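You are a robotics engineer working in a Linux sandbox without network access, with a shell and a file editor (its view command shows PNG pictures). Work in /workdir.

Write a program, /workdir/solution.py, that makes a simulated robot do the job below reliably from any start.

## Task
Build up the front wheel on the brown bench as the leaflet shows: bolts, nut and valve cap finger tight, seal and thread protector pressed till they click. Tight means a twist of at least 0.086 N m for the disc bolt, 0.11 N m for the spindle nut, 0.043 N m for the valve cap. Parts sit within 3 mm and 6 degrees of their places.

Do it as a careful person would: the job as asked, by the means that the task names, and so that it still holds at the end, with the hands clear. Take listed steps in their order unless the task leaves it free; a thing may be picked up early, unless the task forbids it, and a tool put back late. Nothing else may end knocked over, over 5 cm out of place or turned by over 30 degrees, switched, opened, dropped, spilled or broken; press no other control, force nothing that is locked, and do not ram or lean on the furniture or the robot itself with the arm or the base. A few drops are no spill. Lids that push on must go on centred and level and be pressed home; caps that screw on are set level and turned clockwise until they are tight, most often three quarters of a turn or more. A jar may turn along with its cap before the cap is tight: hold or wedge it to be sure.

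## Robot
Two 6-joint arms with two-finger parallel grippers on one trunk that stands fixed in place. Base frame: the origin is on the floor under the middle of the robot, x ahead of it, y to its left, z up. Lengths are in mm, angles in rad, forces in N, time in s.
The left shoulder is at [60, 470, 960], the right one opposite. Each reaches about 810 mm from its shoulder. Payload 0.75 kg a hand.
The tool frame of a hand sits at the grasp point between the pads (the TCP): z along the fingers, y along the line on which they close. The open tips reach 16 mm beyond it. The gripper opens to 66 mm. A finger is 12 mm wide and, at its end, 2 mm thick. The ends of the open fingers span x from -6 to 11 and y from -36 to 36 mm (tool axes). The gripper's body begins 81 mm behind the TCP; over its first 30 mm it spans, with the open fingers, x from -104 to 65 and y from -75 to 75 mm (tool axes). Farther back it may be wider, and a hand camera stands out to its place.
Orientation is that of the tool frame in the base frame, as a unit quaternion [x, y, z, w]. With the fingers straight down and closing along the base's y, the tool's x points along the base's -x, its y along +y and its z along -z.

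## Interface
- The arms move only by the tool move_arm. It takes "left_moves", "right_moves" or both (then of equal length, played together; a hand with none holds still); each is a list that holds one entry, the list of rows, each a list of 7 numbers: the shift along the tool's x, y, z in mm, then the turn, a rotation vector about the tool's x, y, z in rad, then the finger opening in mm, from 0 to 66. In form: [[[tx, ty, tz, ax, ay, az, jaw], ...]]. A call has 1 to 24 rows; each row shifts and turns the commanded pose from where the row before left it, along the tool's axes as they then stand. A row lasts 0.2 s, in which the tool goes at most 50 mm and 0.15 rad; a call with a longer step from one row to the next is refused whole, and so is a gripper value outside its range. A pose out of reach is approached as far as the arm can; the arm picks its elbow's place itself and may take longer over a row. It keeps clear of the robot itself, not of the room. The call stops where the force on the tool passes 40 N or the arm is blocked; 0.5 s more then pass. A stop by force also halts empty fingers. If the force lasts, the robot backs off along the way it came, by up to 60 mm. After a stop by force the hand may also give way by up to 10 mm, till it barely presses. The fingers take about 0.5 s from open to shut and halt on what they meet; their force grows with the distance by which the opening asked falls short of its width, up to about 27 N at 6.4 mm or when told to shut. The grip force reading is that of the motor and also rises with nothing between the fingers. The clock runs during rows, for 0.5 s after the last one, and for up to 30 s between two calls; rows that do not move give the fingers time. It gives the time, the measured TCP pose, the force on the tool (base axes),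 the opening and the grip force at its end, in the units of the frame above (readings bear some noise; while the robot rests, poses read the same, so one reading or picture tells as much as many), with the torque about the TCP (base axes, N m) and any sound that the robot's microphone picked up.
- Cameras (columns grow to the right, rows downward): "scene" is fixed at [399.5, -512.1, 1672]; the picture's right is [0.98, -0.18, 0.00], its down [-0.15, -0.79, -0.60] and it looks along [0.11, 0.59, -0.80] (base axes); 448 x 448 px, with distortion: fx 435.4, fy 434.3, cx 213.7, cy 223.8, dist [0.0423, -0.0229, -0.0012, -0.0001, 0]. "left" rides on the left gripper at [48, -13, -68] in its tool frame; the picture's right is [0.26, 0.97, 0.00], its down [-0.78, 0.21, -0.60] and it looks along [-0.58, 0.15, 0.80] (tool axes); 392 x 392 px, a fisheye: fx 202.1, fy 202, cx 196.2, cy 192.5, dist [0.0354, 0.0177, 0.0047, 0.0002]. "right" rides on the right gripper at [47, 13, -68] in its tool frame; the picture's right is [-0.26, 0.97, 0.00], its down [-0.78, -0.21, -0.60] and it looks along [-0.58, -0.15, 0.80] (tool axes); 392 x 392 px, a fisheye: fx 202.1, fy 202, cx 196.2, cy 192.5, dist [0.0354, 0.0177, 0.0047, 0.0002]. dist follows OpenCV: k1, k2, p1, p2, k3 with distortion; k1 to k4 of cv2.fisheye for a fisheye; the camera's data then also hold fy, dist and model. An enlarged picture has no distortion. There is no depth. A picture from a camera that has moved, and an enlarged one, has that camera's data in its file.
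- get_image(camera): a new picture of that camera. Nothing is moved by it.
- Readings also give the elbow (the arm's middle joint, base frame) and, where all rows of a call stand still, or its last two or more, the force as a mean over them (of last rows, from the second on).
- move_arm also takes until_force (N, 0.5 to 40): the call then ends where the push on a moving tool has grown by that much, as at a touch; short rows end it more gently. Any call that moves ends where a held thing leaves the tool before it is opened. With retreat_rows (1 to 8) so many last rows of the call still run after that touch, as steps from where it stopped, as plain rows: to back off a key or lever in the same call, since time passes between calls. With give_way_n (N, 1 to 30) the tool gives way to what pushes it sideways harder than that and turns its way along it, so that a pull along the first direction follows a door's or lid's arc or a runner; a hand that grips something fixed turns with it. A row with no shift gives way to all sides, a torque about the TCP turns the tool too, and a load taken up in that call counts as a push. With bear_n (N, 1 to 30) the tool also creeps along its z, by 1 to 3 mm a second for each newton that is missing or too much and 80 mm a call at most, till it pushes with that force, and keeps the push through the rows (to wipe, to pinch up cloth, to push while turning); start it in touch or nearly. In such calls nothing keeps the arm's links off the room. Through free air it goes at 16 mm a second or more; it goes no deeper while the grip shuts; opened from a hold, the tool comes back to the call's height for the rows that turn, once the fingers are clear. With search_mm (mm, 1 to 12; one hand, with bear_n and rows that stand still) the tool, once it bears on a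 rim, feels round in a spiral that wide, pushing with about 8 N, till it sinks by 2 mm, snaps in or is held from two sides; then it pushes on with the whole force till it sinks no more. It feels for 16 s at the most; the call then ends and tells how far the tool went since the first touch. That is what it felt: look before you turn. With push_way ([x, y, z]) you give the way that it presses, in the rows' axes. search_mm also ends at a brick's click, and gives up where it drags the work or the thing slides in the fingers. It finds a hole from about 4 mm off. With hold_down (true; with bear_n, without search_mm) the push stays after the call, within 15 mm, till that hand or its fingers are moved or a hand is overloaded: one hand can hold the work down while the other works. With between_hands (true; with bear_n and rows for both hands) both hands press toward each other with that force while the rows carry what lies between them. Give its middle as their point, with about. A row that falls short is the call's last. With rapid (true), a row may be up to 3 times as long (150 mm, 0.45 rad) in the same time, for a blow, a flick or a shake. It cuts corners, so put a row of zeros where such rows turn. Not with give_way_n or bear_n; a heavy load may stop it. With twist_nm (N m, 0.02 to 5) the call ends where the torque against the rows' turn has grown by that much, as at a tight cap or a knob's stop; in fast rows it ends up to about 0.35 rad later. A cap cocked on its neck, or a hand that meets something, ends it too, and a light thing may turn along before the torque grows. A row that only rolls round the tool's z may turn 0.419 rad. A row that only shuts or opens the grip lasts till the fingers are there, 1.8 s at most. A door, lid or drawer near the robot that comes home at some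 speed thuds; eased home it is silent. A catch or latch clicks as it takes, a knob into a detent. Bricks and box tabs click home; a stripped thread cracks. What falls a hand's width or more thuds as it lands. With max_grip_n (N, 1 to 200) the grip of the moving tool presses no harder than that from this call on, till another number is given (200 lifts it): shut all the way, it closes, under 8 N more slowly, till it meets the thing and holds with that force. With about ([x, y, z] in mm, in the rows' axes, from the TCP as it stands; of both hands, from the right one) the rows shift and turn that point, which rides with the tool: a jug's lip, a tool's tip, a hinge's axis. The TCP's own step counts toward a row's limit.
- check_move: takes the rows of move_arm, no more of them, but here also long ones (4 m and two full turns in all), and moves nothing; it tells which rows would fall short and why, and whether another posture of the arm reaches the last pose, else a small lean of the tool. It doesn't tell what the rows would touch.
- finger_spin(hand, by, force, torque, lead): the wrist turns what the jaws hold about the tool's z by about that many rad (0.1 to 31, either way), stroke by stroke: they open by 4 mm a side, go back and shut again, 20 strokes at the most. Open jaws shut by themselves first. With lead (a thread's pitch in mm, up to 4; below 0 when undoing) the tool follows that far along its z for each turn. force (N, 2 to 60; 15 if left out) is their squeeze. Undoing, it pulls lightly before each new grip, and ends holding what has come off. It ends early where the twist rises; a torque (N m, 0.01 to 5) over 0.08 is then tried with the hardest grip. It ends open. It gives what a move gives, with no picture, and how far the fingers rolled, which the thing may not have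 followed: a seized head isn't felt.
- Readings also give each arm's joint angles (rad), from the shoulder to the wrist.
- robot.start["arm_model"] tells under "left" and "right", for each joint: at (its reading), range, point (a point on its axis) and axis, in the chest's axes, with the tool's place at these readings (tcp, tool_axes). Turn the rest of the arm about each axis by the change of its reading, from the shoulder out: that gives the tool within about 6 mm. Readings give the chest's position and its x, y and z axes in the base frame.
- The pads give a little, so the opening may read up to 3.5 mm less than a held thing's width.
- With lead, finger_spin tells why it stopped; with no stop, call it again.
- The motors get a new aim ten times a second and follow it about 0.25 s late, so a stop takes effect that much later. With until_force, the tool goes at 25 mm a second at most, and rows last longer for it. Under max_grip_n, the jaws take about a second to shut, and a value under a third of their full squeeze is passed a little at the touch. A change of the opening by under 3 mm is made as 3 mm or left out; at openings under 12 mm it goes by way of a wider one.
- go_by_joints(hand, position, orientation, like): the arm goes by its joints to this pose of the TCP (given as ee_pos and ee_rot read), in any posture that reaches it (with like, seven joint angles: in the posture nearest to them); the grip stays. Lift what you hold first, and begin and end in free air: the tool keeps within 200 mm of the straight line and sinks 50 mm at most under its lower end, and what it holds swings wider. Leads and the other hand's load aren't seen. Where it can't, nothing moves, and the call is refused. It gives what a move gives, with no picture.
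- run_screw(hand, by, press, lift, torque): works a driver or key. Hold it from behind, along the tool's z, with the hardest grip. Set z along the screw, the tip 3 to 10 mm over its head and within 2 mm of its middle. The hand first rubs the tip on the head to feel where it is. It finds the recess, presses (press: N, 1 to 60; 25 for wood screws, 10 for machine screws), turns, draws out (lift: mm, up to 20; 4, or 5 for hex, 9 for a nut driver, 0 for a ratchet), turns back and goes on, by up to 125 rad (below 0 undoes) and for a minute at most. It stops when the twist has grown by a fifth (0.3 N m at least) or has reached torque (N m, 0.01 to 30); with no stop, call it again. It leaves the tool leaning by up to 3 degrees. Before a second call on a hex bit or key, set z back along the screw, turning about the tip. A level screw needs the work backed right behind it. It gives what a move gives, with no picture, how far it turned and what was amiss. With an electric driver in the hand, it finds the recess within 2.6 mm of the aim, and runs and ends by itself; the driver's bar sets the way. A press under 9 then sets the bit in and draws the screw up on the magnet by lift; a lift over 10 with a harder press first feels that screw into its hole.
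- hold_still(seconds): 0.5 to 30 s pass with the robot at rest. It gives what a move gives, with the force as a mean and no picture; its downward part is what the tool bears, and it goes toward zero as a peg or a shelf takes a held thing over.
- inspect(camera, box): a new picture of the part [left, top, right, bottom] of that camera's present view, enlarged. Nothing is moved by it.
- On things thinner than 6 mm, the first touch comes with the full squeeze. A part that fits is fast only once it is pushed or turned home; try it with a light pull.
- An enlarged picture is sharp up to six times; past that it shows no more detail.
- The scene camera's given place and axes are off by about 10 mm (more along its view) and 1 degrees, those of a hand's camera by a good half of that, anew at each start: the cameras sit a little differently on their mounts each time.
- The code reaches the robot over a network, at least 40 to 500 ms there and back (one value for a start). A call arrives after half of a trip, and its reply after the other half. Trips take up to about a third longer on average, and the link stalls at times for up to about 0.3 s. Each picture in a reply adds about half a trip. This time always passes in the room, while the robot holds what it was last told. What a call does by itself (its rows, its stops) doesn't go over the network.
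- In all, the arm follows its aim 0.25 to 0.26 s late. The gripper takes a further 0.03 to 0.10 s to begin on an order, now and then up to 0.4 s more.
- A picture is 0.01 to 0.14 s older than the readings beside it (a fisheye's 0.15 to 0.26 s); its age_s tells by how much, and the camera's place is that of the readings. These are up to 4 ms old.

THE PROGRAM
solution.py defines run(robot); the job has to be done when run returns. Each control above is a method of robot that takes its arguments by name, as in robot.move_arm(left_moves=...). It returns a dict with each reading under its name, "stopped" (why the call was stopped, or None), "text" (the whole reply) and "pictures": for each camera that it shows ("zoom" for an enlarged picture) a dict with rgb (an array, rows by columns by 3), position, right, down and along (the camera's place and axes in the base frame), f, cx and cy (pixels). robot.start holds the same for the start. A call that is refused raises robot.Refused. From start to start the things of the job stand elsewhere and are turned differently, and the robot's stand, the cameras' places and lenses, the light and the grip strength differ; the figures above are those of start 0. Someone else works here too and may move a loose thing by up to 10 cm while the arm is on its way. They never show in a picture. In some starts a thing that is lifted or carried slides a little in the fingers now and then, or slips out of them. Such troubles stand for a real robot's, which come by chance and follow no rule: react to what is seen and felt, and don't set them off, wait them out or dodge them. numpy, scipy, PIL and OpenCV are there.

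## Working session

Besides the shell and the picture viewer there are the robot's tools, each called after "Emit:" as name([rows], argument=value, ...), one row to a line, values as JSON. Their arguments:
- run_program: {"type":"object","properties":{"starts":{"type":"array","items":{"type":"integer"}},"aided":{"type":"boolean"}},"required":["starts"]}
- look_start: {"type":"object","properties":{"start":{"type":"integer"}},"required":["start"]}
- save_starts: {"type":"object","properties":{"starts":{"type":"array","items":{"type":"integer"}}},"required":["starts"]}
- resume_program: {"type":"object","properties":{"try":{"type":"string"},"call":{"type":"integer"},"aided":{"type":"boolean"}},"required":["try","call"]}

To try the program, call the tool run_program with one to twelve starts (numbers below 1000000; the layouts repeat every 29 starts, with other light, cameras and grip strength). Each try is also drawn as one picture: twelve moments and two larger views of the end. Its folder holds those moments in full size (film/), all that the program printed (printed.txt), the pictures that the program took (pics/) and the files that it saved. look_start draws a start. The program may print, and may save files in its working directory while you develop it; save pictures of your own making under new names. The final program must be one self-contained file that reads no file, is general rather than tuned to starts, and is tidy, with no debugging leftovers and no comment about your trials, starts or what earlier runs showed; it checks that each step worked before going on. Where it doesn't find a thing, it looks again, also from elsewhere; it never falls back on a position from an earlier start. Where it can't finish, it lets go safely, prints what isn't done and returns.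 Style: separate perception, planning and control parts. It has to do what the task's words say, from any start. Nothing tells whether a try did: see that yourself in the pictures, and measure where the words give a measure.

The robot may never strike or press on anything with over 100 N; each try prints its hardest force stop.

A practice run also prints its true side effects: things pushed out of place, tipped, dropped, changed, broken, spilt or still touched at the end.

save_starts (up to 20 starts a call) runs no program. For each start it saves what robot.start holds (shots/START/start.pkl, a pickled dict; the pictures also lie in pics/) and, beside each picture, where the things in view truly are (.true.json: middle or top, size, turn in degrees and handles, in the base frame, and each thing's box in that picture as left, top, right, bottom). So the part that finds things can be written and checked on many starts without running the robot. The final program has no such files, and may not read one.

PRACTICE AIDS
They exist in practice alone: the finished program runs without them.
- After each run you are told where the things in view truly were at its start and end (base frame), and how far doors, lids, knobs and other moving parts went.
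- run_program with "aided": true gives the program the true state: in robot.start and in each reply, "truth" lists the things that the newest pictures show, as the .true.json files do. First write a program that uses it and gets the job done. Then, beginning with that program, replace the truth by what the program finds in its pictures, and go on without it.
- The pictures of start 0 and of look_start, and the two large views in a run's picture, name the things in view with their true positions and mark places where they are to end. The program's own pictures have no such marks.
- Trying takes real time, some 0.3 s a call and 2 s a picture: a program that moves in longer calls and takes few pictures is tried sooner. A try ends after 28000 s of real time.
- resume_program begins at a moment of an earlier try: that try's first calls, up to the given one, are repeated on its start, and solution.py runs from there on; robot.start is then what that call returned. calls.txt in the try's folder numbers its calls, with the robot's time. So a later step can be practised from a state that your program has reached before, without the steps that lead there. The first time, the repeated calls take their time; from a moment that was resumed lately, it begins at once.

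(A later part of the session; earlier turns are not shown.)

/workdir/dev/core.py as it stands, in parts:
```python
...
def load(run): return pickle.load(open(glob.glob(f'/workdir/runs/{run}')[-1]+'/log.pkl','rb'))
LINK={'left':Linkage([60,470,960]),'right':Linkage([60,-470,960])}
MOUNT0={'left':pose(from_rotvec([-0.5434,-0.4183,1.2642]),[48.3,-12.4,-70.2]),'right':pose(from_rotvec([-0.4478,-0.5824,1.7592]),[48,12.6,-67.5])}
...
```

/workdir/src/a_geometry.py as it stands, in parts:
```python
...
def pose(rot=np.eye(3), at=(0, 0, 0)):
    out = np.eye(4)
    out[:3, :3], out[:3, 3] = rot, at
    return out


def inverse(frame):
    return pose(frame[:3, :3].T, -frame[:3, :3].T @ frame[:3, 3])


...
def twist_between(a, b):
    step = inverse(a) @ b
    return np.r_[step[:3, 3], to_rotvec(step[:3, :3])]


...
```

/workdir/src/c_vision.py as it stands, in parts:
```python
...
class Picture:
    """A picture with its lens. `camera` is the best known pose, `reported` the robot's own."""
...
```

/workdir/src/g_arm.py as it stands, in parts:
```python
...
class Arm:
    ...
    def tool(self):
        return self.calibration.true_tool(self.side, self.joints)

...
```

```bash
cd /workdir; cat src/f_plan.py src/g_arm.py
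```

```text
# =====================================================================================
# Planning: postures and routes that keep clear of the room
# =====================================================================================

JOINT_LOW = np.array([-3.0, -1.7, 0.33, -2.3, 0.2, -2.9])
JOINT_HIGH = np.array([3.0, 1.19, 2.9, 2.3, 2.1, 2.9])
ROOMY = 18.0    # more clearance than this makes a grip no better


def hand_points(opening):
    """Points on the hand's skin, in the tool's frame; the fingertips come first."""
    points = []
    for z, back, front, inner, outer in [(16, -2, 8.6, 0, 2), (8, -5, 11.5, 0.5, 5),
                                         (0, -8, 14.5, 1.5, 7.5), (-8, -10.5, 17.5, 2.5, 10),
                                         (-16, -13, 20, 3.5, 12.5), (-30, -19, 26, 5, 17),
                                         (-45, -24, 31, 6, 24), (-60, -28, 34, 6, 32),
                                         (-81, -28, 34, 0, 40)]:
        points += [(x, side * (opening / 2 + y), z) for x in (back, (back + front) / 2, front)
                   for y in (inner, outer) for side in (-1, 1)]
    points += product((-35, 45), (-56, -28, 0, 28, 56), (-81, -111))
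    points += product((66,), (-30, 0, 30), (-80, -105))
    points += product((50,), (-25, 0, 25), (-62,))
    points += product((-104, -70), (-23, 0, 23), (-81, -125))
    points += product((-35, 35), (-35, 35), (-150, -200))
    return np.array(points, float)


def finger_gap(tool, opening, points):
    """The least distance of these points from the two wedge-shaped fingers."""
    x, y, z = apply(inverse(tool), points).T
    back, out = 16 - z, np.abs(y) - opening / 2
    return np.max([-back, 0.94 * (-2 - 0.364 * back - x), 0.94 * (x - 8.6 - 0.37 * back),
                   0.11 * back - out, 0.95 * (out - 2 - 0.33 * back)], 0).min()


def post_points(at, radius, low, high):
    """Points on the wall of an upright post."""
    rim = radius * level(np.arange(16) * np.pi / 8) + [at[0], at[1], 0]
    return np.vstack([rim + z * UP for z in np.linspace(low, high, 9)])


def box_gap(points, low, high):
    out = np.maximum(np.array(low) - points, points - np.array(high))
    return length(np.maximum(out, 0)) + np.minimum(out.max(-1), 0)


def post_gap(points, x, y, radius, top):
    out = np.stack([length(points[..., :2] - [x, y]) - radius, points[..., 2] - top], -1)
    return length(np.maximum(out, 0)) + np.minimum(out.max(-1), 0)


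def hand_pose(place, yaw, lean, point=TOE):
    """The tool's pose that brings a point of the hand to this place."""
    axes = tool_axes(yaw, lean)
    return pose(axes, np.asarray(place, float) - axes @ point)


def grip_pose(axis, toe, yaw, lean):
    """The tool's pose with the pads at an upright axis and the toes at this height."""
    tool = hand_pose([axis[0], axis[1], 0], yaw, lean, PAD)
    return shifted(tool, (toe - apply(tool, TOE)[2]) * UP)


def poses_round(tool, axis, angle, step=0.1):
    """The poses of a swing about an upright axis."""
    count = int(abs(angle) / step) + 1
    return [turned(tool, rot_z(angle * (i + 1) / count), axis) for i in range(count)]


def yaw_of(tool):
    return heading(np.cross(tool[:3, 1], UP))


def poses_between(a, b, count):
    turn = to_rotvec(a[:3, :3].T @ b[:3, :3])
    start, way = apply(a, TIP), apply(b, TIP) - apply(a, TIP)
    steps = [(a[:3, :3] @ from_rotvec(turn * t), t) for t in np.arange(1, count + 1) / count]
    return [pose(axes, start + way * t - axes @ TIP) for axes, t in steps]


class Room:
    """What the arms have to keep clear of. Loose things are lists of upright posts."""

    def __init__(self):
        self.hub = None
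        self.posts = {}

    def note(self, part):
        self.posts[part] = [(*part.place[:2], 0.55 * part.kind.width, part.top[2])]

    def gap(self, points, ignore=()):
        """Distance from each point to the nearest obstacle."""
        gaps = [box_gap(points, (-900, -612, 0), (184, 612, 837))]
        if "bench" not in ignore:
            gaps.append(points[..., 2] - BENCH)
        if self.hub is None:
            return np.minimum(gaps[0], box_gap(points, (250, -900, 0), (2000, 900, SPINDLE_TOP)))
        own = points - [self.hub[0], self.hub[1], 0]
        radius = length(own[..., :2])
        gaps += [np.hypot(radius - 245, own[..., 2] - 810) - 41,                # tyre
                 post_gap(own, 0, 0, 215, 835),                                 # rim and spokes
                 box_gap(own, (-232, -224, 0), (232, 224, 771)),                # wheel stand
                 box_gap(own, (143, -2000, 0), (900, 2000, 902)),               # shelf
                 box_gap(own, (150, -330, 0), (900, 330, 1200)),                # leaflet
                 box_gap(own, (-2000, 565, 0), (900, 2000, 2000)),              # wall
                 box_gap(own, (-340, -2000, 0), (900, -560, 765))]              # the next bench
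        gaps += [post_gap(points, *post) for name, posts in self.posts.items()
                 if name not in ignore for post in posts]
        return np.min(gaps, 0)


class Planner:
    """Finds the postures and routes of one arm."""

    def __init__(self, linkage, room):
        self.linkage, self.room = linkage, room

    def bearing_of(self, place):
        return heading(np.asarray(place) - self.linkage.shoulder)

    def reaches(self, tool):
        q = self.linkage.joints(tool)
        return bool(np.all(q > JOINT_LOW) and np.all(q < JOINT_HIGH))

    def strain(self, tool):
        """Grows as the arm nears its full stretch, or the wrist is straight or wound up."""
        q = self.linkage.joints(tool)
        return (4 * max(0, 0.75 - q[2]) + 6 * max(0, 0.5 - q[4]) + 0.4 * abs(q[3])
                + 0.4 * abs(q[5]))

    def clearance(self, tool, opening, ignore=(), load=()):
        """The least distance of the hand, its load and the forearm from the room."""
        skin = np.vstack([hand_points(opening), np.reshape(load, (-1, 3))])
        _, points, _ = self.linkage.frames(self.linkage.joints(tool))
        gaps = self.room.gap(np.vstack([apply(tool, skin), np.linspace(points[2], points[3], 5)]),
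                             ignore)
        return min(gaps[:-5].min(), gaps[-5:].min() - 40)

    def grasp(self, kind, place, leans, turn=None, ignore=()):
        """The merit and the pose of the best grip on an upright part; turn is that of its flats."""
        best, bearing = (-np.inf, None), self.bearing_of(place)
        yaws = bearing + np.arange(-100, 101, 10) * DEG
        if kind.flats and turn is not None:
            yaws = bearing + wrap(turn - bearing, 60 * DEG) + np.arange(-2, 3) * 60 * DEG
        for lean, yaw in product(leans, yaws):
            tool = grip_pose(place, place[2] + kind.toe, yaw, lean)
            if self.reaches(tool) and self.reaches(shifted(tool, 40 * UP)):
                merit = -4 * self.strain(tool) - 6 * abs(lean - leans[0])
                if merit + ROOMY > best[0]:
                    gap = self.clearance(tool, kind.width + 12, ("bench", *ignore))
                    if gap > 3 and merit + min(gap, ROOMY) > best[0]:
                        best = merit + min(gap, ROOMY), tool
        return best

    def stroke(self, axis, toes, opening, posts):
        """The lean and the first and last heading of the longest free turn about an axis."""
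        best, yaws = (-np.inf, None), self.bearing_of(axis) + np.arange(120, -121, -3) * DEG
        for lean in np.arange(5, 56, 5) * DEG:
            run = []
            for yaw in yaws:
                tools = [grip_pose(axis, toe, yaw, lean) for toe in toes]
                free = (all(map(self.reaches, tools)) and finger_gap(tools[0], opening, posts) > 2
                        and self.clearance(tools[0], opening, ("hub",)) > 6)
                run = (run + [(yaw, self.strain(tools[0]))])[-41:] if free else []
                if len(run) > 1:
                    merit = (np.sqrt(run[0][0] - yaw) - 0.25 * lean
                             - 0.12 * max(strain for _, strain in run))
                    best = max(best, (merit, (lean, run[0][0], yaw)))
        return best[1]

    def lifted(self, tool, by):
        """The pose that much higher, drawn in as far as the arm's reach demands."""
        tool = shifted(tool, by * UP)
        wrist = self.linkage.wrist(tool)
        excess = length(wrist[:2]) - np.sqrt(max(595 ** 2 - wrist[2] ** 2, 0))
        return shifted(tool, -max(excess, 0) * level(heading(wrist)))

    def swing(self, a, b, step):
        """Postures from one pose to another with every joint moving evenly."""
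        qa, qb = self.linkage.joints(a), self.linkage.joints(b)
        marks = [self.linkage.tool(q) for q in np.linspace(qa, qb, 5)]
        hops = [twist_between(*pair) for pair in zip(marks, marks[1:])]
        count = 4 * max(max(length(hop[:3]) / step, length(hop[3:]) / 0.11) for hop in hops)
        count = int(max(count, np.abs(qb - qa).max() / 0.15)) + 1
        return [self.linkage.tool(q) for q in np.linspace(qa, qb, count + 1)[1:]]

    def route(self, start, goal, opening, load=(), step=35):
        """Poses that lead up, across and down, no higher than it takes to keep clear."""
        def least_gap(path):
            return min(self.clearance(tool, opening, load=load) for tool in path)

        def leg(a, b):
            return poses_between(a, b, int(np.ceil(length(b[:3, 3] - a[:3, 3]) / (0.6 * step))))

        best = -np.inf, self.swing(start, goal, step)
        for height in np.arange(min(start[2, 3], goal[2, 3]), 1120, 25):
            above = [self.lifted(tool, height - tool[2, 3]) if height > tool[2, 3] + 1 else tool
                     for tool in (start, goal)]
            up, down = leg(start, above[0]), leg(goal, above[1])
            up, down = ([end] + list(takewhile(self.reaches, way))
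                        for end, way in ((start, up), (goal, down)))
            across = self.swing(up[-1], down[-1], step)
            gap = least_gap([up[-1]] + across)
            if gap > best[0] + 1:
                best = gap, up[1:] + across + down[-2::-1]
            if gap > 28:
                break
        return best[1]


def handover_spot(giver, taker, kind, lean, ignore):
    """A free place on the bench where one arm can set a part down and the other take it."""
    room, best = taker.room, (-np.inf, None)
    for x, y in product(np.arange(-305, -90, 15), np.arange(-420, -100, 15)):
        place = np.array([room.hub[0] + x, room.hub[1] + y, BENCH])
        if room.gap(place + 3 * UP, ("bench", *ignore)) > 35:
            merit = taker.grasp(kind, place, [lean], ignore=ignore)[0]
            if merit > best[0]:
                merit = min(merit, giver.grasp(kind, place, [10 * DEG], ignore=ignore)[0])
                best = max(best, (merit, place), key=lambda option: option[0])
    return best[1]


DISC_PAD = np.array([3.4, 0.0, 7.0])     # the point of the hand that holds the disc's inner ring


def ring_grip(disc, window, side, lean, roll):
    """One finger in the disc's middle and one in a window; the roll keeps the disc from sagging."""
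    place = disc[:3, 3] + 41.2 * level(window) - DISC_THICKNESS / 2 * UP
    tool = hand_pose(place, window + side * np.pi / 2, lean, DISC_PAD)
    return turned(tool, from_rotvec(-roll * level(window + np.pi / 2)), place)


def plan_disc(planner, disc):
    """The grip's window, side and lean, and the tool's pose for letting go over the hub."""
    hub, best = planner.room.hub, (np.inf, None)
    spindle = post_points(hub, 6, SPIGOT, SPINDLE_TOP)
    offsets = [r * level(a) for r in range(0, 15, 2) for a in np.arange(16 if r else 1) * np.pi / 8]
    for lean, side, window in product(np.arange(10, 51, 5) * DEG, (1, -1),
                                      np.array([22.5, -22.5, 157.5, -157.5]) * DEG):
        take = ring_grip(disc, heading(disc[:3, 0]) + window, side, lean, 15 * DEG)
        if not (all(map(planner.reaches, (take, shifted(take, 120 * UP))))
                and planner.clearance(take, 33, ("bench", "disc")) > 8):
            continue
        for quarter in np.arange(4) * np.pi / 2:
            give = ring_grip(pose(at=hub), quarter + window, side, lean, 7 * DEG)
            give = shifted(give, (SPIGOT + 1.5 - apply(give, hand_points(25))[:, 2].min()) * UP)
            if not all(map(planner.reaches, (give, shifted(give, 55 * UP)))):
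                continue
            for offset in offsets:
                if finger_gap(shifted(give, offset), 32, spindle) > 2.5:
                    cost = (planner.strain(take) + planner.strain(shifted(give, 55 * UP))
                            + length(offset) / 6 + lean)
                    if cost < best[0]:
                        best = cost, (window, side, lean, shifted(give, offset))
                    break
    return best[1]


def spoke_grip(planner):
    """The tool's pose, in the frame of the disc on the hub, that holds one of its near spokes."""
    seat, depth, grips = pose(at=planner.room.hub + DISC_THICKNESS * UP), 11, []
    for spoke, lean in product(np.array([135, 180]) * DEG, np.arange(10, 36, 5) * DEG):
        radius = 68.5 - (depth * np.tan(lean + 20 * DEG) - 10 * np.cos(lean)) / 2
        grip = hand_pose(radius * level(spoke) - depth * UP, spoke + np.pi, lean)
        if planner.reaches(shifted(seat @ grip, 30 * UP)):
            grips.append((planner.strain(seat @ grip) + abs(lean - 20 * DEG), grip))
    return min(grips, key=lambda option: option[0])[1]


# =====================================================================================
# Control: one soft arm
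# =====================================================================================

class Trouble(Exception):
    """A step didn't work."""


class Arm:
    """Moves one hand to true poses, allowing for its joints' friction, sag and give."""
    PLAY = np.array([2.6, 14.5, 7.3, 2.5, 4.5, 3]) * 1e-3   # rad by which friction holds joints back
    SAG = np.array([2.8, 1.9, 8, 3]) * 1e-3                 # rad to the N m of the arm's weight
    GIVE = np.array([14.5, 4.1, 3.2, 19, 11, 90]) * 1e-3    # rad to the N m of a load
    RUN_UP = np.array([-3, 12, -10, -3, -5, -3]) * 1e-3     # the last motion before a precise stop
    OPEN = 66.0

    def __init__(self, robot, side, calibration, planner):
        self.robot, self.side, self.calibration, self.planner = robot, side, calibration, planner
        self.linkage = planner.linkage
        self.jaw, self.load, self.weight, self.sounds = self.OPEN, (), 0.0, []
        self.lag = np.zeros(6)
        self.read(robot.start)
        self.rest()

    def read(self, reply):
        def reading(name):
            return np.array(reply[f"{self.side}_{name}"], float)

        axes = Rotation.from_quat(reading("ee_rot")).as_matrix()
        self.joints = self.linkage.joints(pose(axes, reading("ee_pos")))
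        self.posture, self.force = reading("joint angles"), reading("wrist_force")
        self.width, self.torque = float(reading("gripper_width")), reading("wrist_torque")
        if reply.get("heard"):
            self.sounds.append(str(reply["heard"]))
        return reply

    @property
    def tool(self):
        return self.calibration.true_tool(self.side, self.joints)

    def at(self, point=TOE):
        return apply(self.tool, point)

    def send(self, aims, jaws=None, **options):
        """Plays commanded poses as rows; tells why that was stopped, or None."""
        rows, before = [], self.aim
        for aim, jaw in zip(aims, jaws or [self.jaw] * len(aims)):
            hop = twist_between(before, aim)
            count = int(max(length(hop[:3]) / 45, length(hop[3:]) / 0.145)) + 1
            for step in poses_between(before, aim, count):
                rows.append((step, [float(v) for v in (*twist_between(before, step), jaw)]))
                before = step
        for first in range(0, len(rows), 24):
            batch = rows[first:first + 24]
            self.aim, self.jaw = batch[-1][0], batch[-1][1][6]
            moves = {f"{self.side}_moves": [[row for _, row in batch]]}
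            reply = self.read(self.robot.move_arm(**moves, **options))
            if reply["stopped"] or "out of reach" in reply["text"]:
                self.rest()
                return reply["stopped"] or "out of reach"
        return None

    def command(self, aim):
        """Sets the commanded pose outright, which suits only one that is very near."""
        try:
            self.aim, before = aim, self.aim
            self.read(self.robot.go_by_joints(
                hand=self.side, position=aim[:3, 3].tolist(), like=self.posture.tolist(),
                orientation=Rotation.from_matrix(aim[:3, :3]).as_quat().tolist()))
        except self.robot.Refused:
            self.aim = before
            return False
        return True

    def rest(self):
        """Takes the present pose as the commanded one, which a stop leaves unknown."""
        self.goal, self.way, self.push = self.tool, np.zeros(6), np.zeros(3)
        self.aim = self.linkage.tool(self.joints)
        self.command(self.aim_for(self.joints))

    def give(self, q, push, point):
        """How far the joints yield when this point of the hand pushes with that force."""
        levers = self.linkage.jacobian(q, apply(self.linkage.tool(q), point))[:3] / 1000
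        return self.GIVE * (push @ levers)

    def aim_for(self, q, point=TOE):
        """The command under which the joints come to these readings, the way they now move."""
        sag = np.r_[0, self.SAG * self.calibration.weight_torques(self.side, q), 0]
        give = self.give(q, self.push, point)
        if self.weight:
            give += self.give(q, self.weight * UP, np.mean(self.load, 0))
        return self.linkage.tool(q + self.lag - sag + self.PLAY * self.way + give)

    def follow(self, tools, push=(0, 0, 0), point=TOE, **options):
        """Goes through the poses, a row for each, while the push changes by 5 N a row."""
        start, change = self.push, np.array(push, float) - self.push
        rise = max(1, int(np.ceil(length(change) / 5)))
        aims, before = [], self.calibration.joints_for(self.side, self.goal)
        tools = list(tools) + [tools[-1]] * (rise - len(tools))
        path = [self.calibration.joints_for(self.side, tool) for tool in tools]
        if np.any(path < np.minimum(JOINT_LOW, before) - 0.12) or np.any(path > JOINT_HIGH + 0.1):
            raise Trouble(f"the {self.side} arm can't take a pose that the step needs")
        for row, q in enumerate(path):
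            self.way, before = np.clip(self.way + (q - before) / 0.004, -1, 1), q
            self.push = start + change * min(1, (row + 1) / rise)
            aims.append(self.aim_for(q, point))
        self.goal = tools[-1]
        return self.send(aims, **options)

    def move(self, tool, step=12.0, **options):
        """Goes straight, by so many mm a row."""
        hop = twist_between(self.goal, tool)
        count = int(max(length(hop[:3]) / step, length(hop[3:]) / 0.08)) + 1
        return self.follow(poses_between(self.goal, tool, count), **options)

    def shift(self, by, **options):
        return self.move(shifted(self.goal, by), **options)

    def travel(self, tool, step=35.0):
        """Goes there round what is in the way."""
        stopped = self.follow(self.planner.route(self.goal, tool, max(self.jaw, self.width),
                                                 self.load, step))
        if stopped:
            raise Trouble(f"the {self.side} arm was stopped on its way: {stopped}")

    def approach(self, tool):
        """Comes to a near pose with each joint on the same side of its friction every time."""
        q = self.calibration.joints_for(self.side, tool)
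        self.way = -np.sign(self.RUN_UP)
        stopped = self.send([self.aim_for(q - self.RUN_UP)])
        if stopped:
            return stopped
        self.goal, self.way = tool, np.sign(self.RUN_UP)
        return None if self.command(self.aim_for(q)) else self.send([self.aim_for(q)])

    def settle(self, tool, point=TOE, side=0.7, height=1.2, tries=8):
        """Corrects the command, in free air, till the point is that near to its place."""
        far = length(twist_between(self.goal, tool) * [1, 1, 1, 100, 100, 100]) > 3
        if (far or self.push.any()) and self.move(tool, step=8):
            return False
        for attempt in range(tries):
            if self.approach(tool):
                return False
            miss = self.at(point) - apply(tool, point)
            if (length(miss[:2]) < side and abs(miss[2]) < height
                    and length(twist_between(self.tool, tool)[3:]) < 1 * DEG):
                return True
            self.learn(0.9 if length(miss) > 1.5 else 0.5)
        return False

    def learn(self, gain):
        miss = self.calibration.joints_for(self.side, self.goal) - self.joints
        self.lag = np.clip(self.lag + gain * miss, -0.025, 0.025)

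    def drag(self, tool, point, limit, near=0.4):
        """Pulls a held thing level with a growing force till the point is at its place."""
        push = np.zeros(3)
        for _ in range(12):
            stopped = self.move(tool, step=3, push=push, point=point)
            miss = (apply(tool, point) - self.at(point))[:2]
            if stopped or length(miss) < near:
                break
            levers = self.linkage.jacobian(self.joints, self.at(point))[:2]
            push[:2] += 700 * np.linalg.solve(levers * self.GIVE @ levers.T, miss)
            push *= min(1, limit / length(push))

    def relax(self):
        """Stops pushing on what the hand touches."""
        self.move(self.tool)

    def grip(self, opening, **options):
        self.send([self.aim], [float(np.clip(opening, 0, self.OPEN))], **options)
        return self.width

    def wait(self, seconds=0.5):
        self.read(self.robot.hold_still(seconds=seconds))
```

```bash
cd /workdir; cat src/h_handling.py src/j_steps.py; cat dev/core.py dev/hand3.py dev/hand2.py
```

```text
# =====================================================================================
# Control: taking, carrying and setting down the small parts
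# =====================================================================================

class Hand:
    """An arm with its camera and what it holds."""

    def __init__(self, arm, eye):
        self.arm, self.eye, self.planner, self.room = arm, eye, arm.planner, arm.planner.room
        self.part, self.hold = None, None

    def grasp_for(self, part, leans):
        return self.planner.grasp(part.kind, part.place, leans, heading(part.pose[:3, 0]), [part])

    def hover(self, part, leans, height, reach):
        """Stands over the grip on a part and looks at it from there."""
        tool = self.grasp_for(part, leans)[1]
        if tool is None:
            raise Trouble(f"no free way to the {part.kind.name}")
        near = length(twist_between(self.arm.goal, tool) * [1, 1, 1, 200, 200, 200]) < 100
        (self.arm.move if near else self.arm.travel)(self.planner.lifted(tool, height))
        if not self.eye.check_standing(part, reach):
            raise Trouble(f"the {part.kind.name} isn't where it was")
        self.room.note(part)
        yaw, lean = yaw_of(tool), np.arccos(-tool[2, 2])
        if part.kind.flats:
            yaw += wrap(heading(part.pose[:3, 0]) - yaw, 60 * DEG)
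        return grip_pose(part.place, part.place[2] + part.kind.toe, yaw, lean)

    def take(self, part, leans):
        arm, kind = self.arm, part.kind
        arm.jaw, part.landmark = kind.width + 12, None
        above = kind.height - kind.toe + 7
        self.hover(part, leans, above + 55, 22)
        tool = self.hover(part, leans, above, 5)
        arm.settle(shifted(tool, above * UP), PAD, side=1.5, height=2)
        arm.settle(tool, PAD, side=0.9, height=0.9, tries=4)
        arm.grip(kind.squeeze)
        self.hold = inverse(arm.tool) @ pose(rot_z(yaw_of(tool)), part.place)
        self.hold[1, 3] = 0
        self.part, arm.load = part, apply(self.hold, post_points((0, 0), kind.width / 2, 0, 1)[:16])
        del self.room.posts[part]
        arm.shift(25 * UP, step=5)
        self.check_grip()

    def check_grip(self):
        kind = self.part.kind
        if not max(kind.width - 5, kind.squeeze + 0.5) < self.arm.width < kind.width + 3:
            raise Trouble(f"the {kind.name} isn't in the fingers")

    def see_hold(self):
        self.check_grip()
        seen = self.eye.check_held(self.part.kind, self.hold)
        if seen is not None:
            self.hold = seen

    def tool_for(self, place, yaw):
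        """The tool's pose in which the held part stands upright at this place."""
        return pose(rot_z(yaw), place) @ inverse(self.hold)

    def put(self, place, drop_in=0.0, ignore=()):
        """Sets the held part down; drop_in is how deep it goes into what takes it."""
        arm, part = self.arm, self.part
        tool = self.planner.grasp(part.kind, place, [np.arccos(-self.hold[2, 2])], None, ignore)[1]
        if tool is None:
            raise Trouble(f"no way to set the {part.kind.name} down")
        yaw = yaw_of(tool)
        arm.travel(shifted(tool, (drop_in + 15) * UP))
        self.see_hold()
        tool = self.tool_for(place, yaw)
        arm.settle(shifted(tool, (drop_in + 5) * UP), self.hold[:3, 3], side=1.0)
        arm.move(shifted(tool, -UP), step=3)
        part.pose, part.landmark = pose(rot_z(yaw), place), None
        self.room.note(part)
        self.let_go()

    def let_go(self):
        kind = self.part.kind
        self.arm.grip(kind.width + 9)
        self.part, self.arm.load = None, ()
        self.arm.move(self.planner.lifted(self.arm.goal, kind.height - kind.toe + 15), step=8)


# =====================================================================================
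# Control: the steps of the leaflet
# =====================================================================================

class DiscStep:
    """Carries the brake disc to the hub and works it into its seat."""
    WEIGHT = 6.0

    def __init__(self, hand):
        self.arm, self.eye, self.planner, self.room = hand.arm, hand.eye, hand.planner, hand.room

    def see(self, guess, reach, tilts=(0,)):
        fit = self.eye.check_disc(guess, reach, tilts)
        if fit is None:
            raise Trouble("the brake disc isn't where it should be")
        return fit.pose

    def bring(self, disc):
        arm, plan = self.arm, plan_disc(self.planner, disc)
        if plan is None:
            raise Trouble("no way to carry the brake disc")
        window, side, lean, release = plan

        def grip():
            return ring_grip(disc, heading(disc[:3, 0]) + window, side, lean, 15 * DEG)

        arm.jaw = 33
        arm.travel(nudged(grip(), [0, 0, -45, 0, 0, 0]))
        disc = self.see(disc, 15)
        arm.settle(nudged(grip(), [0, 0, -24, 0, 0, 0]), DISC_PAD)
        arm.settle(grip(), DISC_PAD, side=1, height=1, tries=3)
        arm.grip(0)
        hold = inverse(arm.tool) @ disc
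        arm.load, arm.weight = apply(hold, 110 * level(np.arange(24) * 15 * DEG)), self.WEIGHT
        self.room.posts.pop("disc", None)
        arm.shift(40 * UP, step=5)
        arm.travel(shifted(release, 55 * UP), step=20)
        release = release @ hold @ inverse(self.see(arm.tool @ hold, 6, (-3, 0, 3))) @ arm.tool
        arm.settle(shifted(release, 48 * UP), DISC_PAD, side=2, height=3)
        arm.settle(shifted(release, 5 * UP), DISC_PAD)
        arm.move(release, step=2)
        arm.weight /= 2
        arm.move(release)
        arm.load, arm.weight = (), 0.0
        arm.grip(31)
        arm.move(nudged(release, [0, 0, -20, 0, 0, 0]), step=5)
        arm.move(self.planner.lifted(arm.goal, 30))

    def seat(self):
        arm, grip = self.arm, spoke_grip(self.planner)
        for _ in range(8):
            seat = pose(at=self.room.hub + DISC_THICKNESS * UP)
            arm.jaw = 50
            arm.travel(self.planner.lifted(seat @ grip, 70))
            disc = self.see(shifted(seat, 2 * UP), 14, (-3, 0, 3))
            miss = twist_between(seat, disc)
            print("disc", miss / [1, 1, 1, DEG, DEG, DEG])
            if length(miss[:3]) < 1.5 and tilt_of(disc) < 0.7 * DEG and abs(miss[5]) < 0.4 * DEG:
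                return
            arm.jaw = 24
            arm.settle(shifted(disc @ grip, 17 * UP), side=1.2, height=2)
            arm.move(disc @ grip, step=4)
            if arm.grip(0) > 8:
                arm.load, arm.weight = [inverse(grip)[:3, 3]], self.WEIGHT / 2
                arm.drag(shifted(seat @ grip, (arm.tool - seat @ grip)[2, 3] * UP), arm.load[0], 14,
                         near=0.3)
                arm.load, arm.weight = (), 0.0
                arm.relax()
            arm.grip(24)
            arm.shift(20 * UP, step=6)
        raise Trouble("the brake disc doesn't sit in its seat")


import os
os.environ.setdefault('OMP_NUM_THREADS','1');os.environ.setdefault('OPENBLAS_NUM_THREADS','1')
import glob, pickle, time, sys, json
for _f in sorted(glob.glob('/workdir/src/*.py')): exec(compile(open(_f).read(),_f,'exec'))
from PIL import Image
np.set_printoptions(precision=2,suppress=True,linewidth=200)
def sheet(ims,cols,out='/tmp/m.png',size=None):
    if size: ims=[cv2.resize(i,(size,size),interpolation=cv2.INTER_AREA if i.shape[0]>size else cv2.INTER_CUBIC) for i in ims]
    ims=list(ims)+[ims[0]*0]*(-len(ims)%cols)
    Image.fromarray(np.vstack([np.hstack(ims[i:i+cols]) for i in range(0,len(ims),cols)])).save(out)
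def draw(pic,items=(),s=2,text=''):
    im=cv2.resize(pic.rgb,None,fx=s,fy=s,interpolation=cv2.INTER_CUBIC)
    for k,(shape,P) in enumerate(items):
        _,uv,_=outline(pic,shape,inverse(pic.camera)@P)
        if not len(uv): continue
        fr=pic.sample(pic.free,uv)
        for p,f in zip(np.clip((uv+.5)*s-.5,-99,5000),fr): cv2.circle(im,(int(p[0]*16),int(p[1]*16)),12,[(0,255,0),(0,200,255),(255,0,255)][k%3] if f>.5 else (255,0,0),-1,cv2.LINE_AA,4)
    cv2.putText(im,text,(4,13*s),0,.45*s,(255,255,0),s)
    return im
def load(run): return pickle.load(open(glob.glob(f'/workdir/runs/{run}')[-1]+'/log.pkl','rb'))
LINK={'left':Linkage([60,470,960]),'right':Linkage([60,-470,960])}
MOUNT0={'left':pose(from_rotvec([-0.5434,-0.4183,1.2642]),[48.3,-12.4,-70.2]),'right':pose(from_rotvec([-0.4478,-0.5824,1.7592]),[48,12.6,-67.5])}
def show_err(c,side):
    e=c.errors[side];return f"dq {e[:6]/DEG} mount {e[6:9]} {e[9:12]/DEG} sag {e[12:]/DEG}"
def truth0(st):
    d={}
    for c in ['scene','left','right']:
        for t in json.load(open(f'/workdir/shots/{st%29}/pics/000_{c}.true.json'))['things']: d[(t['name'],tuple(t['centre']))]=t
    return list(d.values())

HUBS={0: (705, 180), 10: (705, 180), 17: (705, 230), 27: (705, 230), 3: (655, 130), 16: (655, 180), 13: (605, 130), 15: (655, 230), 24: (655, 230), 28: (655, 230), 4: (655, 280), 11: (605, 180), 12: (605, 180), 18: (605, 180), 2: (605, 230), 14: (605, 230), 20: (605, 230), 5: (605, 280), 19: (605, 280), 9: (605, 330), 1: (555, 180), 21: (555, 280), 6: (555, 230), 7: (555, 230), 8: (555, 230), 22: (555, 230), 23: (555, 230), 25: (555, 230), 26: (555, 230)}
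from plan2 import *
import core
_ss=core.search_shape;FITS=[]
def _search(picture,shape,*a,**k):
    f=_ss(picture,shape,*a,**k)
    for e in LOG[::-1]:
        if e['kind']=='pic' and e['p'] is picture.data: e.setdefault('fits',[]).append((shape.edges,shape.walls,shape.solids,f.from_camera,f.support));e['free']=picture.free>.5;break
    return f
core.search_shape=search_shape=_search
class E3(Eye):
    def look(s,X,r,**k):
        p=super().look(X,r,**k);LOG.append(dict(kind='pic',h=s.side,tag=sys._getframe(1).f_code.co_name.replace('check_',''),p=p.data,camera=p.camera,w=s.arm.width));return p
def setup3(robot,gone=()):
    st=start_no();c=pickle.load(open(f'/workdir/dev/cal_{st}.pkl','rb'))
    room,hub,parts=true_room(st)
    for p in parts:
        if p.kind in gone: del room.posts[p]
    arms=[A2(robot,h,c,Planner(LINK[h],room)) for h in('left','right')]
    for a in arms: a.jaw=min(66,a.width)
    return [Hand(a,E3(robot,a)) for a in arms]+[room,hub,{k:[p for p in parts if p.kind is k] for k in KINDS.values()}]
def guarded(f):
    def run(robot):
        try: f(robot)
        except Exception:
            import traceback;print(traceback.format_exc()[-700:])
        dump()
    return run
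from core import *
from hand1 import LOG,dump,start_no,FISH,scene,tr
from plan1 import things,RAD,WID,GH,HT,PP,ortho,pics,view_pose
class A2(Arm):
    fish=Picture(FISH)
    def read(s,r):
        if s.side+'_ee_pos' not in r: r=s.robot.hold_still(seconds=.5)
        super().read(r);s.r=r
        if hasattr(s,'way'):
            LOG.append(dict(kind='move',h=s.side,tag='',tool=s.tool,lag=s.lag.copy(),aim=s.linkage.joints(s.aim),q=s.joints,way=s.way.copy(),r={k:v for k,v in r.items() if k!='pictures'}))
            extra={k:v for k,v in r.items() if not k.startswith(('left_','right_','chest','left joints','right joints')) and k not in('text','pictures','time_s','truth','stops so far') and v is not None}
            if extra: print('  >>',r['time_s'],list(dict.fromkeys((str(v) if k in(v,'stopped') else f'{k}: {v}')[:150] for k,v in extra.items())))
        return r
    @property
    def cal(s): return s.calibration
    def zoom(s,X,radius,tag=''):
        c=s.cal;s.fish.camera=s.tool@c.mount(s.side);X=np.array(X,float);uv=s.fish.pixels(X);hw=min(195,202*np.arctan(radius/length(X-s.fish.camera[:3,3])));uv=np.clip(uv,hw,392-hw)
        r=s.robot.inspect(camera=s.side,box=[int(v) for v in (*(uv-hw),*(uv+hw))]);p=Picture(r['pictures']['zoom']);p.camera=c.true_tool(s.side,c.joints_at(s.side,p))@c.mount(s.side)
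        T=p.camera@inverse(c.mount(s.side))
        for sg in(-1,1): p.hide(apply(T,(np.array([[9,-1,17],[-3,-1,17],[9,3,17],[30,-1,-40],[-35,-1,-70],[30,37,-40],[-35,42,-75],[30,-1,-60],[-20,-1,-85]])+[0,s.width/2,0])*[1,sg,1]))
        LOG.append(dict(kind='pic',h=s.side,tag=tag,p=p.data,camera=p.camera,truth=r.get('truth'),w=s.width));s.truth=r.get('truth');return p
def setup(robot,gone=()):
    st=start_no();c=Calibration(LINK,MOUNT0);c.errors=pickle.load(open('/workdir/dev/cal.pkl','rb'))[st]
    room=Room();room.hub=hub=np.r_[HUBS[st%29],865.]
    for i,(n,t) in enumerate(things(st)):
        if n not in gone: room.posts.setdefault(n,[]).append((*t['centre'][:2],RAD[n],t['foot_top_z'][1]))
    room.posts['hub']=[(*hub[:2],50,869),(*hub[:2],6,910),(hub[0]-171.4,hub[1]-15,4,877.2)]
    return [A2(robot,h,c,Planner(LINK[h],room)) for h in('left','right')]+[room,hub]
def lastrun(): return os.path.basename(sorted(glob.glob('/workdir/runs/*'))[-1])

def drag(s,T,point=TIP,tol=.4,down=0,most=8,tries=12,gain=.25):
    push=-down*UP;log=[]
    for i in range(tries):
        if s.move(T,step=3,push=push,point=point): break
        miss=(apply(T,point)-s.at(point))*[1,1,0];log.append(miss[:2].round(1))
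        if length(miss)<tol: break
        q=s.joints;J=s.linkage.jacobian(q,s.at(point))[:2]/1000;K=np.linalg.inv((J*s.GIVE)@J.T*1000)
        push=push+np.r_[.7*K@miss[:2],0];push[:2]*=min(1,most/length(push[:2]))
    print('drag',*log,push);return i
A2.drag=drag
def near(truth,name,X): return min(tr(truth,name) or [([0,0,0],)],key=lambda t:length(np.array(t[0][:2])-X[:2]))[:3]
def arc_to(L,T,C,by,step=.1,**k):
    n=int(np.ceil(abs(by)/step));return L.follow([turned(T,rot_z(by*i/n),C) for i in range(1,n+1)],**k)
```

```bash
cd /workdir; cat dev/plan2.py dev/show.py dev/exp030.py; sed -n 1,40p dev/cal2.py; grep -n "def scene" -A4 dev/hand1.py; grep -n "def tr" -A3 dev/hand1.py; grep -n "def dump" -A3 dev/hand1.py
```

```text
from hand2 import *
KINDS={'tube':TUBE,'bearing':BEARING,'seal':SEAL,'bolt':BOLT,'collar':COLLAR,'washer':WASHER,'nut':NUT,'cap':CAP,'protector':PROTECTOR}
def true_parts(st): return [Part(KINDS[n],pose(rot_z((t['yaw']+90)*DEG),[*t['centre'][:2],{'bolt':746,'washer':754}.get(n,740)])) for n,t in things(st) if n in KINDS]
def true_room(st):
    room=Room();room.hub=hub=np.r_[HUBS[st%29],865.];parts=true_parts(st)
    for p in parts: room.note(p)
    room.posts['hub']=[(*hub[:2],50,869),(*hub[:2],6,910),(hub[0]-171.4,hub[1]-15,4,877.2)]
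    return room,hub,parts
if __name__=='__main__':
  for st in range(29):
    room,hub,parts=true_room(st);PL,PR=[Planner(LINK[h],room) for h in('left','right')];b=PL.bearing_of(hub)
    lean=next(l for l in np.arange(10,56,5)*DEG if all(PL.reaches(grip_pose(hub+8*level(b),z,b+y*DEG,l)) for z,y in((970,0),(915,32))))
    t0=time.time();out=[]
    for p in parts:
        l=PL.grasp(p.kind,p.place,[lean if p.kind is not CAP else 0]+list(np.arange(lean if p.kind is not CAP else 0,46*DEG,5*DEG)),heading(p.pose[:3,0]),[p]);r=PR.grasp(p.kind,p.place,np.array([10,0,20,30,40,50])*DEG,heading(p.pose[:3,0]),[p])
        ln=lambda T:round(np.arccos(-T[2,2])/DEG)
        out.append(p.kind.name.split()[-1][:3]+':'+(f'L{l[0]:.0f}@{ln(l[1])}' if l[1] is not None else f'R{r[0]:.0f}@{ln(r[1])}' if r[1] is not None else 'NONE'))
    print(st,round(lean/DEG),*[o for o in out if 'R' not in o or not o.endswith('@10') or int(o.split('R')[1].split('@')[0])<10],(handover_spot(PR,PL,SEAL,lean,[])-hub)[:2],round(time.time()-t0,1))
from core import *
run=sys.argv[1] if sys.argv[1]!='last' else os.path.basename(sorted(glob.glob('/workdir/runs/*'))[-1])
tags=[t for t in sys.argv[4:] if ':' not in t];sl=[t for t in sys.argv[4:] if ':' in t]
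ims=[];L=[];t=0
for e in load(run+'*'):
    if e['kind']=='move': t=e['r']['time_s']
    if e['kind']=='pic' and (not tags or e['tag'] in tags): L.append((t,e))
if sl: L=eval('L['+sl[0]+']')
for t,e in L:
    p=Picture(e['p']);F=e.get('fits',[])[-1:]
    if 'free' in e: p.free=e['free'].astype(np.float32)
    im=draw(p,[(Shape(*f[:3]),p.camera@f[3]) for f in F],1)
    im=cv2.resize(im,(int(sys.argv[3]),)*2,interpolation=cv2.INTER_AREA);cv2.putText(im,f"{t:.0f} {e['h'][0]} {e['tag']} "+' '.join('%.2f'%f[4] for f in F),(2,12),0,.4,(255,255,0));ims.append(im)
sheet(ims,int(sys.argv[2]))
import sys; sys.path.insert(0,'/workdir/dev')
from hand3 import *
@guarded
def run(robot):
    HL,HR,room,hub,parts=setup3(robot,[TUBE,BEARING,SEAL]);room.posts['hub'].append((*hub[:2],110,869));L=HL.arm
    lean=35*DEG;col=parts[COLLAR][0];bolt=parts[BOLT][3];RL=np.array([10,0,20,30])*DEG
    spot=handover_spot(HR.planner,HL.planner,SEAL,lean,[col]);print(spot)
    HR.take(col,RL);HR.put(spot);HR.eye.check_standing(col,6);print(col.place)
    HR.take(bolt,RL);h=HR.hold;HR.put(col.place+7.5*UP,14,[col]);print(twist_between(h,HR.hold));HR.go(hand_pose([330,-520,950],-.2,.1))
    del room.posts[col];HL.take(bolt,[lean]);h=HL.hold
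    C=hub+[-28,-28,0];HL.go(HL.tool_for(C+15*UP,0));HL.see_hold();print(twist_between(h,HL.hold));held=HL.hold;B=HL.tool_for(C,0)
    print(L.settle(shifted(B,7*UP),held[:3,3],.5));L.zoom(C,25,'over')
    def st(tag): print(tag,L.at(held[:3,3])-C,L.force,L.torque,L.width,round(yaw_of(L.tool)/DEG,1),near(scene(robot,C+10*UP,30,tag),'disc bolt',C))
    for z in(3,0,-3,-6): L.move(shifted(B,z*UP),step=1.5);st('in')
    z=L.at(held[:3,3])[2]-865;L.zoom(C,25,'in')
    for i in range(3):
        T=shifted(B,z*UP);arc_to(L,T,C,-60*DEG,push=-3*UP);st('turned');z=L.at(held[:3,3])[2]-865
        T=turned(shifted(B,z*UP),rot_z(-60*DEG),C);L.move(T);L.grip(20);arc_to(L,shifted(T,2*UP),C,60*DEG);L.settle(shifted(B,z*UP),PAD,1,1,3);L.zoom(C+12*UP,25,'back');print(near(L.truth,'disc bolt',C));L.grip(0)
from cal1 import *
FV=np.array([[8.58,-.14,15.27],[-1.77,-.16,15.52],[8.11,1.47,16.36],[19.84,.81,-15],[-12.84,2.91,-15],[13.29,13.29,-10]])
def fingers(w):
    out=Shape()
    for sg in(-1,1):
        v=(FV+[0,w/2,0])*[1,sg,1]
        for a,b in((0,1),(2,5),(0,3),(1,4)): out+=line(v[a],v[b])
    return out
def fit_fingers(c,side,pic,w):
    keep=pic.camera;pic.camera=c.mount(side)
    f=search_shape(pic,fingers(w),[pose(at=d*unit(np.array([0,0,15])-pic.camera[:3,3])) for d in range(-20,21,2)],16,[8,8,8,.012,.012,.012])
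    pic.camera=keep;return f
if __name__=='__main__':
 prof={}
 for st,hub in ((8,[555,230,865]),(0,[705,180,865])):
    L=load(f'006_start{st}');c=Calibration(LINK,MOUNT0);k=c.new_landmark(pose(at=hub),[.3,.3,.3,.001,.001,.001])
    for e in L:
        if e['tag']=='fing' and e['r'][e['h']+'_gripper_width']>60:
            t0=time.time();pic=Picture(e['p']);f=fit_fingers(c,e['h'],pic,66);print(e['h'],f.support,time.time()-t0);c.add(e['h'],pic,None,f);print(show_err(c,e['h']))
    for n,e in enumerate([e for e in L if e['tag']=='hub']):
        pic=Picture(e['p']);pic.camera=c.true_tool('left',c.joints_at('left',pic))@c.mount('left');G=c.landmarks[k]
        f=search_shape(pic,HUB,[G] if n>2 else [nudged(G,[0,0,z,0,0,a]) for z in(-12,0,12) for a in (-.05,0,.05)],25 if n<3 else 6,[10,10,10,.05,.05,.05])
        if f.good():c.add('left',pic,k,f,.001)
    print(show_err(c,'left'),c.landmarks[k][:3,3],np.std([c.misfit(s)[0]/[1,1,1,DEG,DEG,DEG] for s in c.sightings[2:]],0))
    tr={t['name']:t for t in truth0(st)};ks={};pics=[]
    for e in [e for e in L if e['tag'] in P]:
        t=tr[e['tag']];pic=Picture(e['p']);pic.camera=c.true_tool('right',c.joints_at('right',pic))@c.mount('right')
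        G=pose(rot_z(t['yaw']*DEG+np.pi/2),[*t['centre'][:2],740])
        if e['tag'] not in ks: ks[e['tag']]=c.new_landmark(G,[.4,.4,.6,.001,.001,.02])
        f=search_shape(pic,P[e['tag']],[G],22,[10,10,6,.02,.02,.1])
        if f.good(.5):c.add('right',pic,ks[e['tag']],f,.03);pics.append((e['tag'],pic,f))
    print(show_err(c,'right'),{n[-5:]:twist_between(c.priors[k][0],c.landmarks[k])[:3] for n,k in ks.items()});CAL[st]=c.errors;pickle.dump(c,open(f'/workdir/dev/cal_{st}.pkl','wb'))
    for n,pic,f in pics:
        pic.camera=c.true_tool('right',c.joints_at('right',pic))@c.mount('right');z=P[n].edges[0,2]
        ctr=pic.at_height(pic.lens(apply(f.from_camera,[0,0,z])),740+z);print((ctr-apply(c.landmarks[ks[n]],[0,0,z]))[:2],end='')
        r=np.arange(3,21,.1);v=pic.sample(pic.tone,pic.pixels(ctr+r[None,:,None]*level(np.arange(60)*6*DEG)[:,None]))
        prof.setdefault(n,[]).append(colour_step(np.gradient(v,axis=1)).mean(0))
    print()
 for n,p in prof.items():
    p=np.mean(p,0);print(n,[(round(float(r[i]),1),round(float(p[i]),1)) for i in range(1,len(r)-1) if p[i]>p[i-1] and p[i]>=p[i+1] and p[i]>1])
54:def scene(robot,X,radius,tag='',st=None):
55-    sc=Picture(pickle.load(open(f'/workdir/shots/{start_no()}/start.pkl','rb'))['pictures']['scene']);X=np.array(X,float)
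56-    uv=sc.pixels(X);hw=max(sc.scale_at(X)*radius,20);uv=np.clip(uv,hw,448-hw)
57-    r=robot.inspect(camera='scene',box=[int(v) for v in (*(uv-hw),*(uv+hw))]);LOG.append(dict(kind='pic',h='scene',tag=tag,p=r['pictures']['zoom'],truth=r.get('truth')));return r.get('truth')
58-def tr(truth,name): return [(t['centre'],t['yaw'],t['tilt'],t['foot_top_z']) for t in truth or [] if name in t['name']]
58:def tr(truth,name): return [(t['centre'],t['yaw'],t['tilt'],t['foot_top_z']) for t in truth or [] if name in t['name']]
59-def setup(robot):
60-    c=Calibration(LINK,MOUNT0);c.errors=pickle.load(open('/workdir/dev/cal.pkl','rb'))[start_no()]
61-    return H1(robot,'left',c),H1(robot,'right',c)
3:def dump(): pickle.dump(LOG,open('log.pkl','wb'))
4-def start_no(): return int(''.join(ch for ch in os.getcwd().split('start')[-1].split('_')[0] if ch.isdigit()))
5-FISH=dict(f=202.1,fy=202.,cx=196.2,cy=192.5,dist=np.array([0.0354,0.0177,0.0047,0.0002]),model='fisheye',rgb=np.zeros((392,392,3),np.uint8),right=[1,0,0],down=[0,1,0],along=[0,0,1],position=[0,0,0])
6-class H1:
```

View /workdir/start0/pics/000_scene.png

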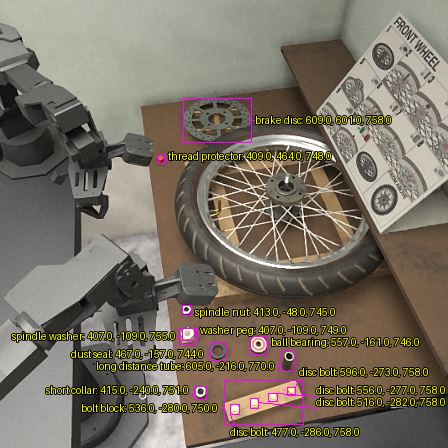

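```bash
cd /workdir; df -h . | tail -1; du -sh runs; ls runs/034_start8 runs/034_start8/pics | head -24; head -5 runs/034_start8/calls.txt | cut -c1-150; cd dev; python3 -c "
from core import *
for st in (0,1,2,3):
    s=pickle.load(open(f'/workdir/shots/{st}/start.pkl','rb'))
    for h in ('left','right'):
        T=pose(Rotation.from_quat(s[h+'_ee_rot']).as_matrix(),s[h+'_ee_pos']);M=inverse(T)@Picture(s['pictures'][h]).reported
        print(st,h,M[:3,3],twist_between(MOUNT0[h],M)/[1,1,1,DEG,DEG,DEG],s[h+'_ee_pos'])
print(s.keys());print(s['arm_model']['left'])
L=load('034_start8');e=[e for e in L if e['kind']=='pic' and e['h']!='scene'][0];print({k:v for k,v in e['p'].items() if k!='rgb'})
last={}
for e in L:
    if e['kind']=='move': last[e['h']]=e
    if e['kind']=='pic' and e['h'] in last: print(e['h'],twist_between(LINK[e['h']].tool(last[e['h']]['q'])@MOUNT0[e['h']],Picture(e['p']).reported)/[1,1,1,DEG,DEG,DEG])
" | cut -c1-900 | head -24
```

```text
/dev/vda        252G  2.1G   80G   3% /
667M	runs
runs/034_start8:
calls.txt
film
film.png
log.pkl
pics
printed.txt
solution.py

runs/034_start8/pics:
479_zoom.json
479_zoom.png
482_left.json
482_left.png
483_right.json
483_right.png
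485_zoom.json
485_zoom.png
487_zoom.json
487_zoom.png
497_zoom.json
497_zoom.png
503_zoom.json
503_zoom.png
1 0.8 s move_arm
2 3.4 s move_arm
3 4.5 s move_arm
4 6.5 s move_arm
5 8.8 s move_arm
0 left [ 48.47 -12.27 -70.41] [ 0.17  0.02 -0.25  0.05 -0.   -0.02] [284.4, 49.9, 1063.1]
0 right [ 48.06  12.52 -67.26] [-0.1  -0.17  0.18 -0.03 -0.08 -0.04] [336.7, -247.6, 1088.4]
1 left [ 48.26 -12.89 -70.7 ] [-0.49  0.23 -0.45  0.07  0.08 -0.02] [285.7, 34.7, 1062.5]
1 right [ 48.05  12.32 -67.45] [-0.28 -0.01  0.05  0.08  0.01 -0.01] [278.4, -218.1, 1153.2]
2 left [ 48.37 -12.86 -70.52] [-0.43  0.04 -0.37  0.04  0.    0.01] [277.5, 82.0, 1062.8]
2 right [ 47.82  12.75 -67.52] [ 0.2   0.13  0.06  0.03 -0.1   0.  ] [330.1, -257.0, 1119.5]
3 left [ 48.21 -12.42 -70.35] [-0.05  0.15 -0.07  0.11 -0.04 -0.05] [284.6, 43.6, 1062.5]
3 right [ 48.08  12.23 -67.19] [-0.38 -0.17  0.26  0.02  0.06 -0.06] [366.7, -379.4, 1102.6]
dict_keys(['stopped', 'text', 'time_s', 'left_ee_pos', 'left_ee_rot', 'left_wrist_force', 'left_wrist_torque', 'left_gripper_width', 'left_grip_force', 'left_joint angles', 'left_elbow', 'right_ee_pos', 'right_ee_rot', 'right_wrist_force', 'right_wrist_torque', 'right_gripper_width', 'right_grip_force', 'right_joint angles', 'right_elbow', 'chest position', 'chest axes', 'pictures', 'arm_model'])
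{'at': [1.08577, 0.4866, 0.00017, 0.86638, 0.00087, 1.80781, 1.08071], 'range': [[-3.05433, 3.05433], [-1.81514, 1.22173], [0.0, 0.0], [0.03491, 3.10669], [-3.05433, 3.05433], [-1.8326, 2.19911], [-3.05433, 3.05433]], 'point': [[60.0, 470.0, -48.1], [60.0, 470.0, 0.0], [60.0, 470.0, 0.0], [149.9, 299.3, 237.3], [241.0, 126.6, 280.6], [286.5, 40.2, 302.2], [285.5, 42.0, 197.5]], 'axis': [[0.0, 0.0, -1.0], [0.8847, 0.4662, 0.0], [0.0, 0.0, 0.0], [0.8847, 0.4662, 0.0], [-0.4552, 0.8638, -0.2161], [0.8847, 0.4661, -0.0008], [0.0097, -0.0166, 0.9998]], 'slides': [False, False, False, False, False, False, False], 'tcp': [284.6, 43.5, 102.5], 'tool_axes': [[-1.0, 0.0043, 0.009], [0.0045, 0.9999, 0.0166], [-0.0089, 0.0166, -0.9998]]}
{'position': array([ 326.7, -136.4,  897. ]), 'right': array([-0.85,  0.52,  0.05]), 'down': array([0.4 , 0.58, 0.71]), 'along': array([ 0.34,  0.63, -0.7 ]), 'f': 622.4, 'cx': 230.5, 'cy': 486.5, 'age_s': 0.208}
right [ 0.    0.16  0.39 -0.14 -0.05 -0.05]
right [-0.09 -0.03  0.37 -0.07 -0.04 -0.04]
right [-0.18 -0.2   0.36  0.04 -0.1   0.06]
right [-0.25  0.01  0.08  0.09 -0.04  0.06]
right [-0.7   0.74  0.37  0.12 -0.11  0.29]
right [-0.15 -0.09  0.29 -0.08 -0.05  0.16]
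right [-0.29 -0.91  0.62  0.13 -0.1   0.04]
left [ 0.22 -0.5   0.17 -0.07  0.05 -0.02]
left [-0.05 -0.29  0.21 -0.15 -0.11 -0.03]
left [-0.   -0.36  0.14 -0.1  -0.1  -0.03]
left [ 0.08 -0.42  0.22 -0.05  0.02  0.01]
left [ 0.13  0.12 -0.12  0.   -0.09  0.03]
left [-0.1   0.28  0.05 -0.06 -0.01 -0.  ]
```

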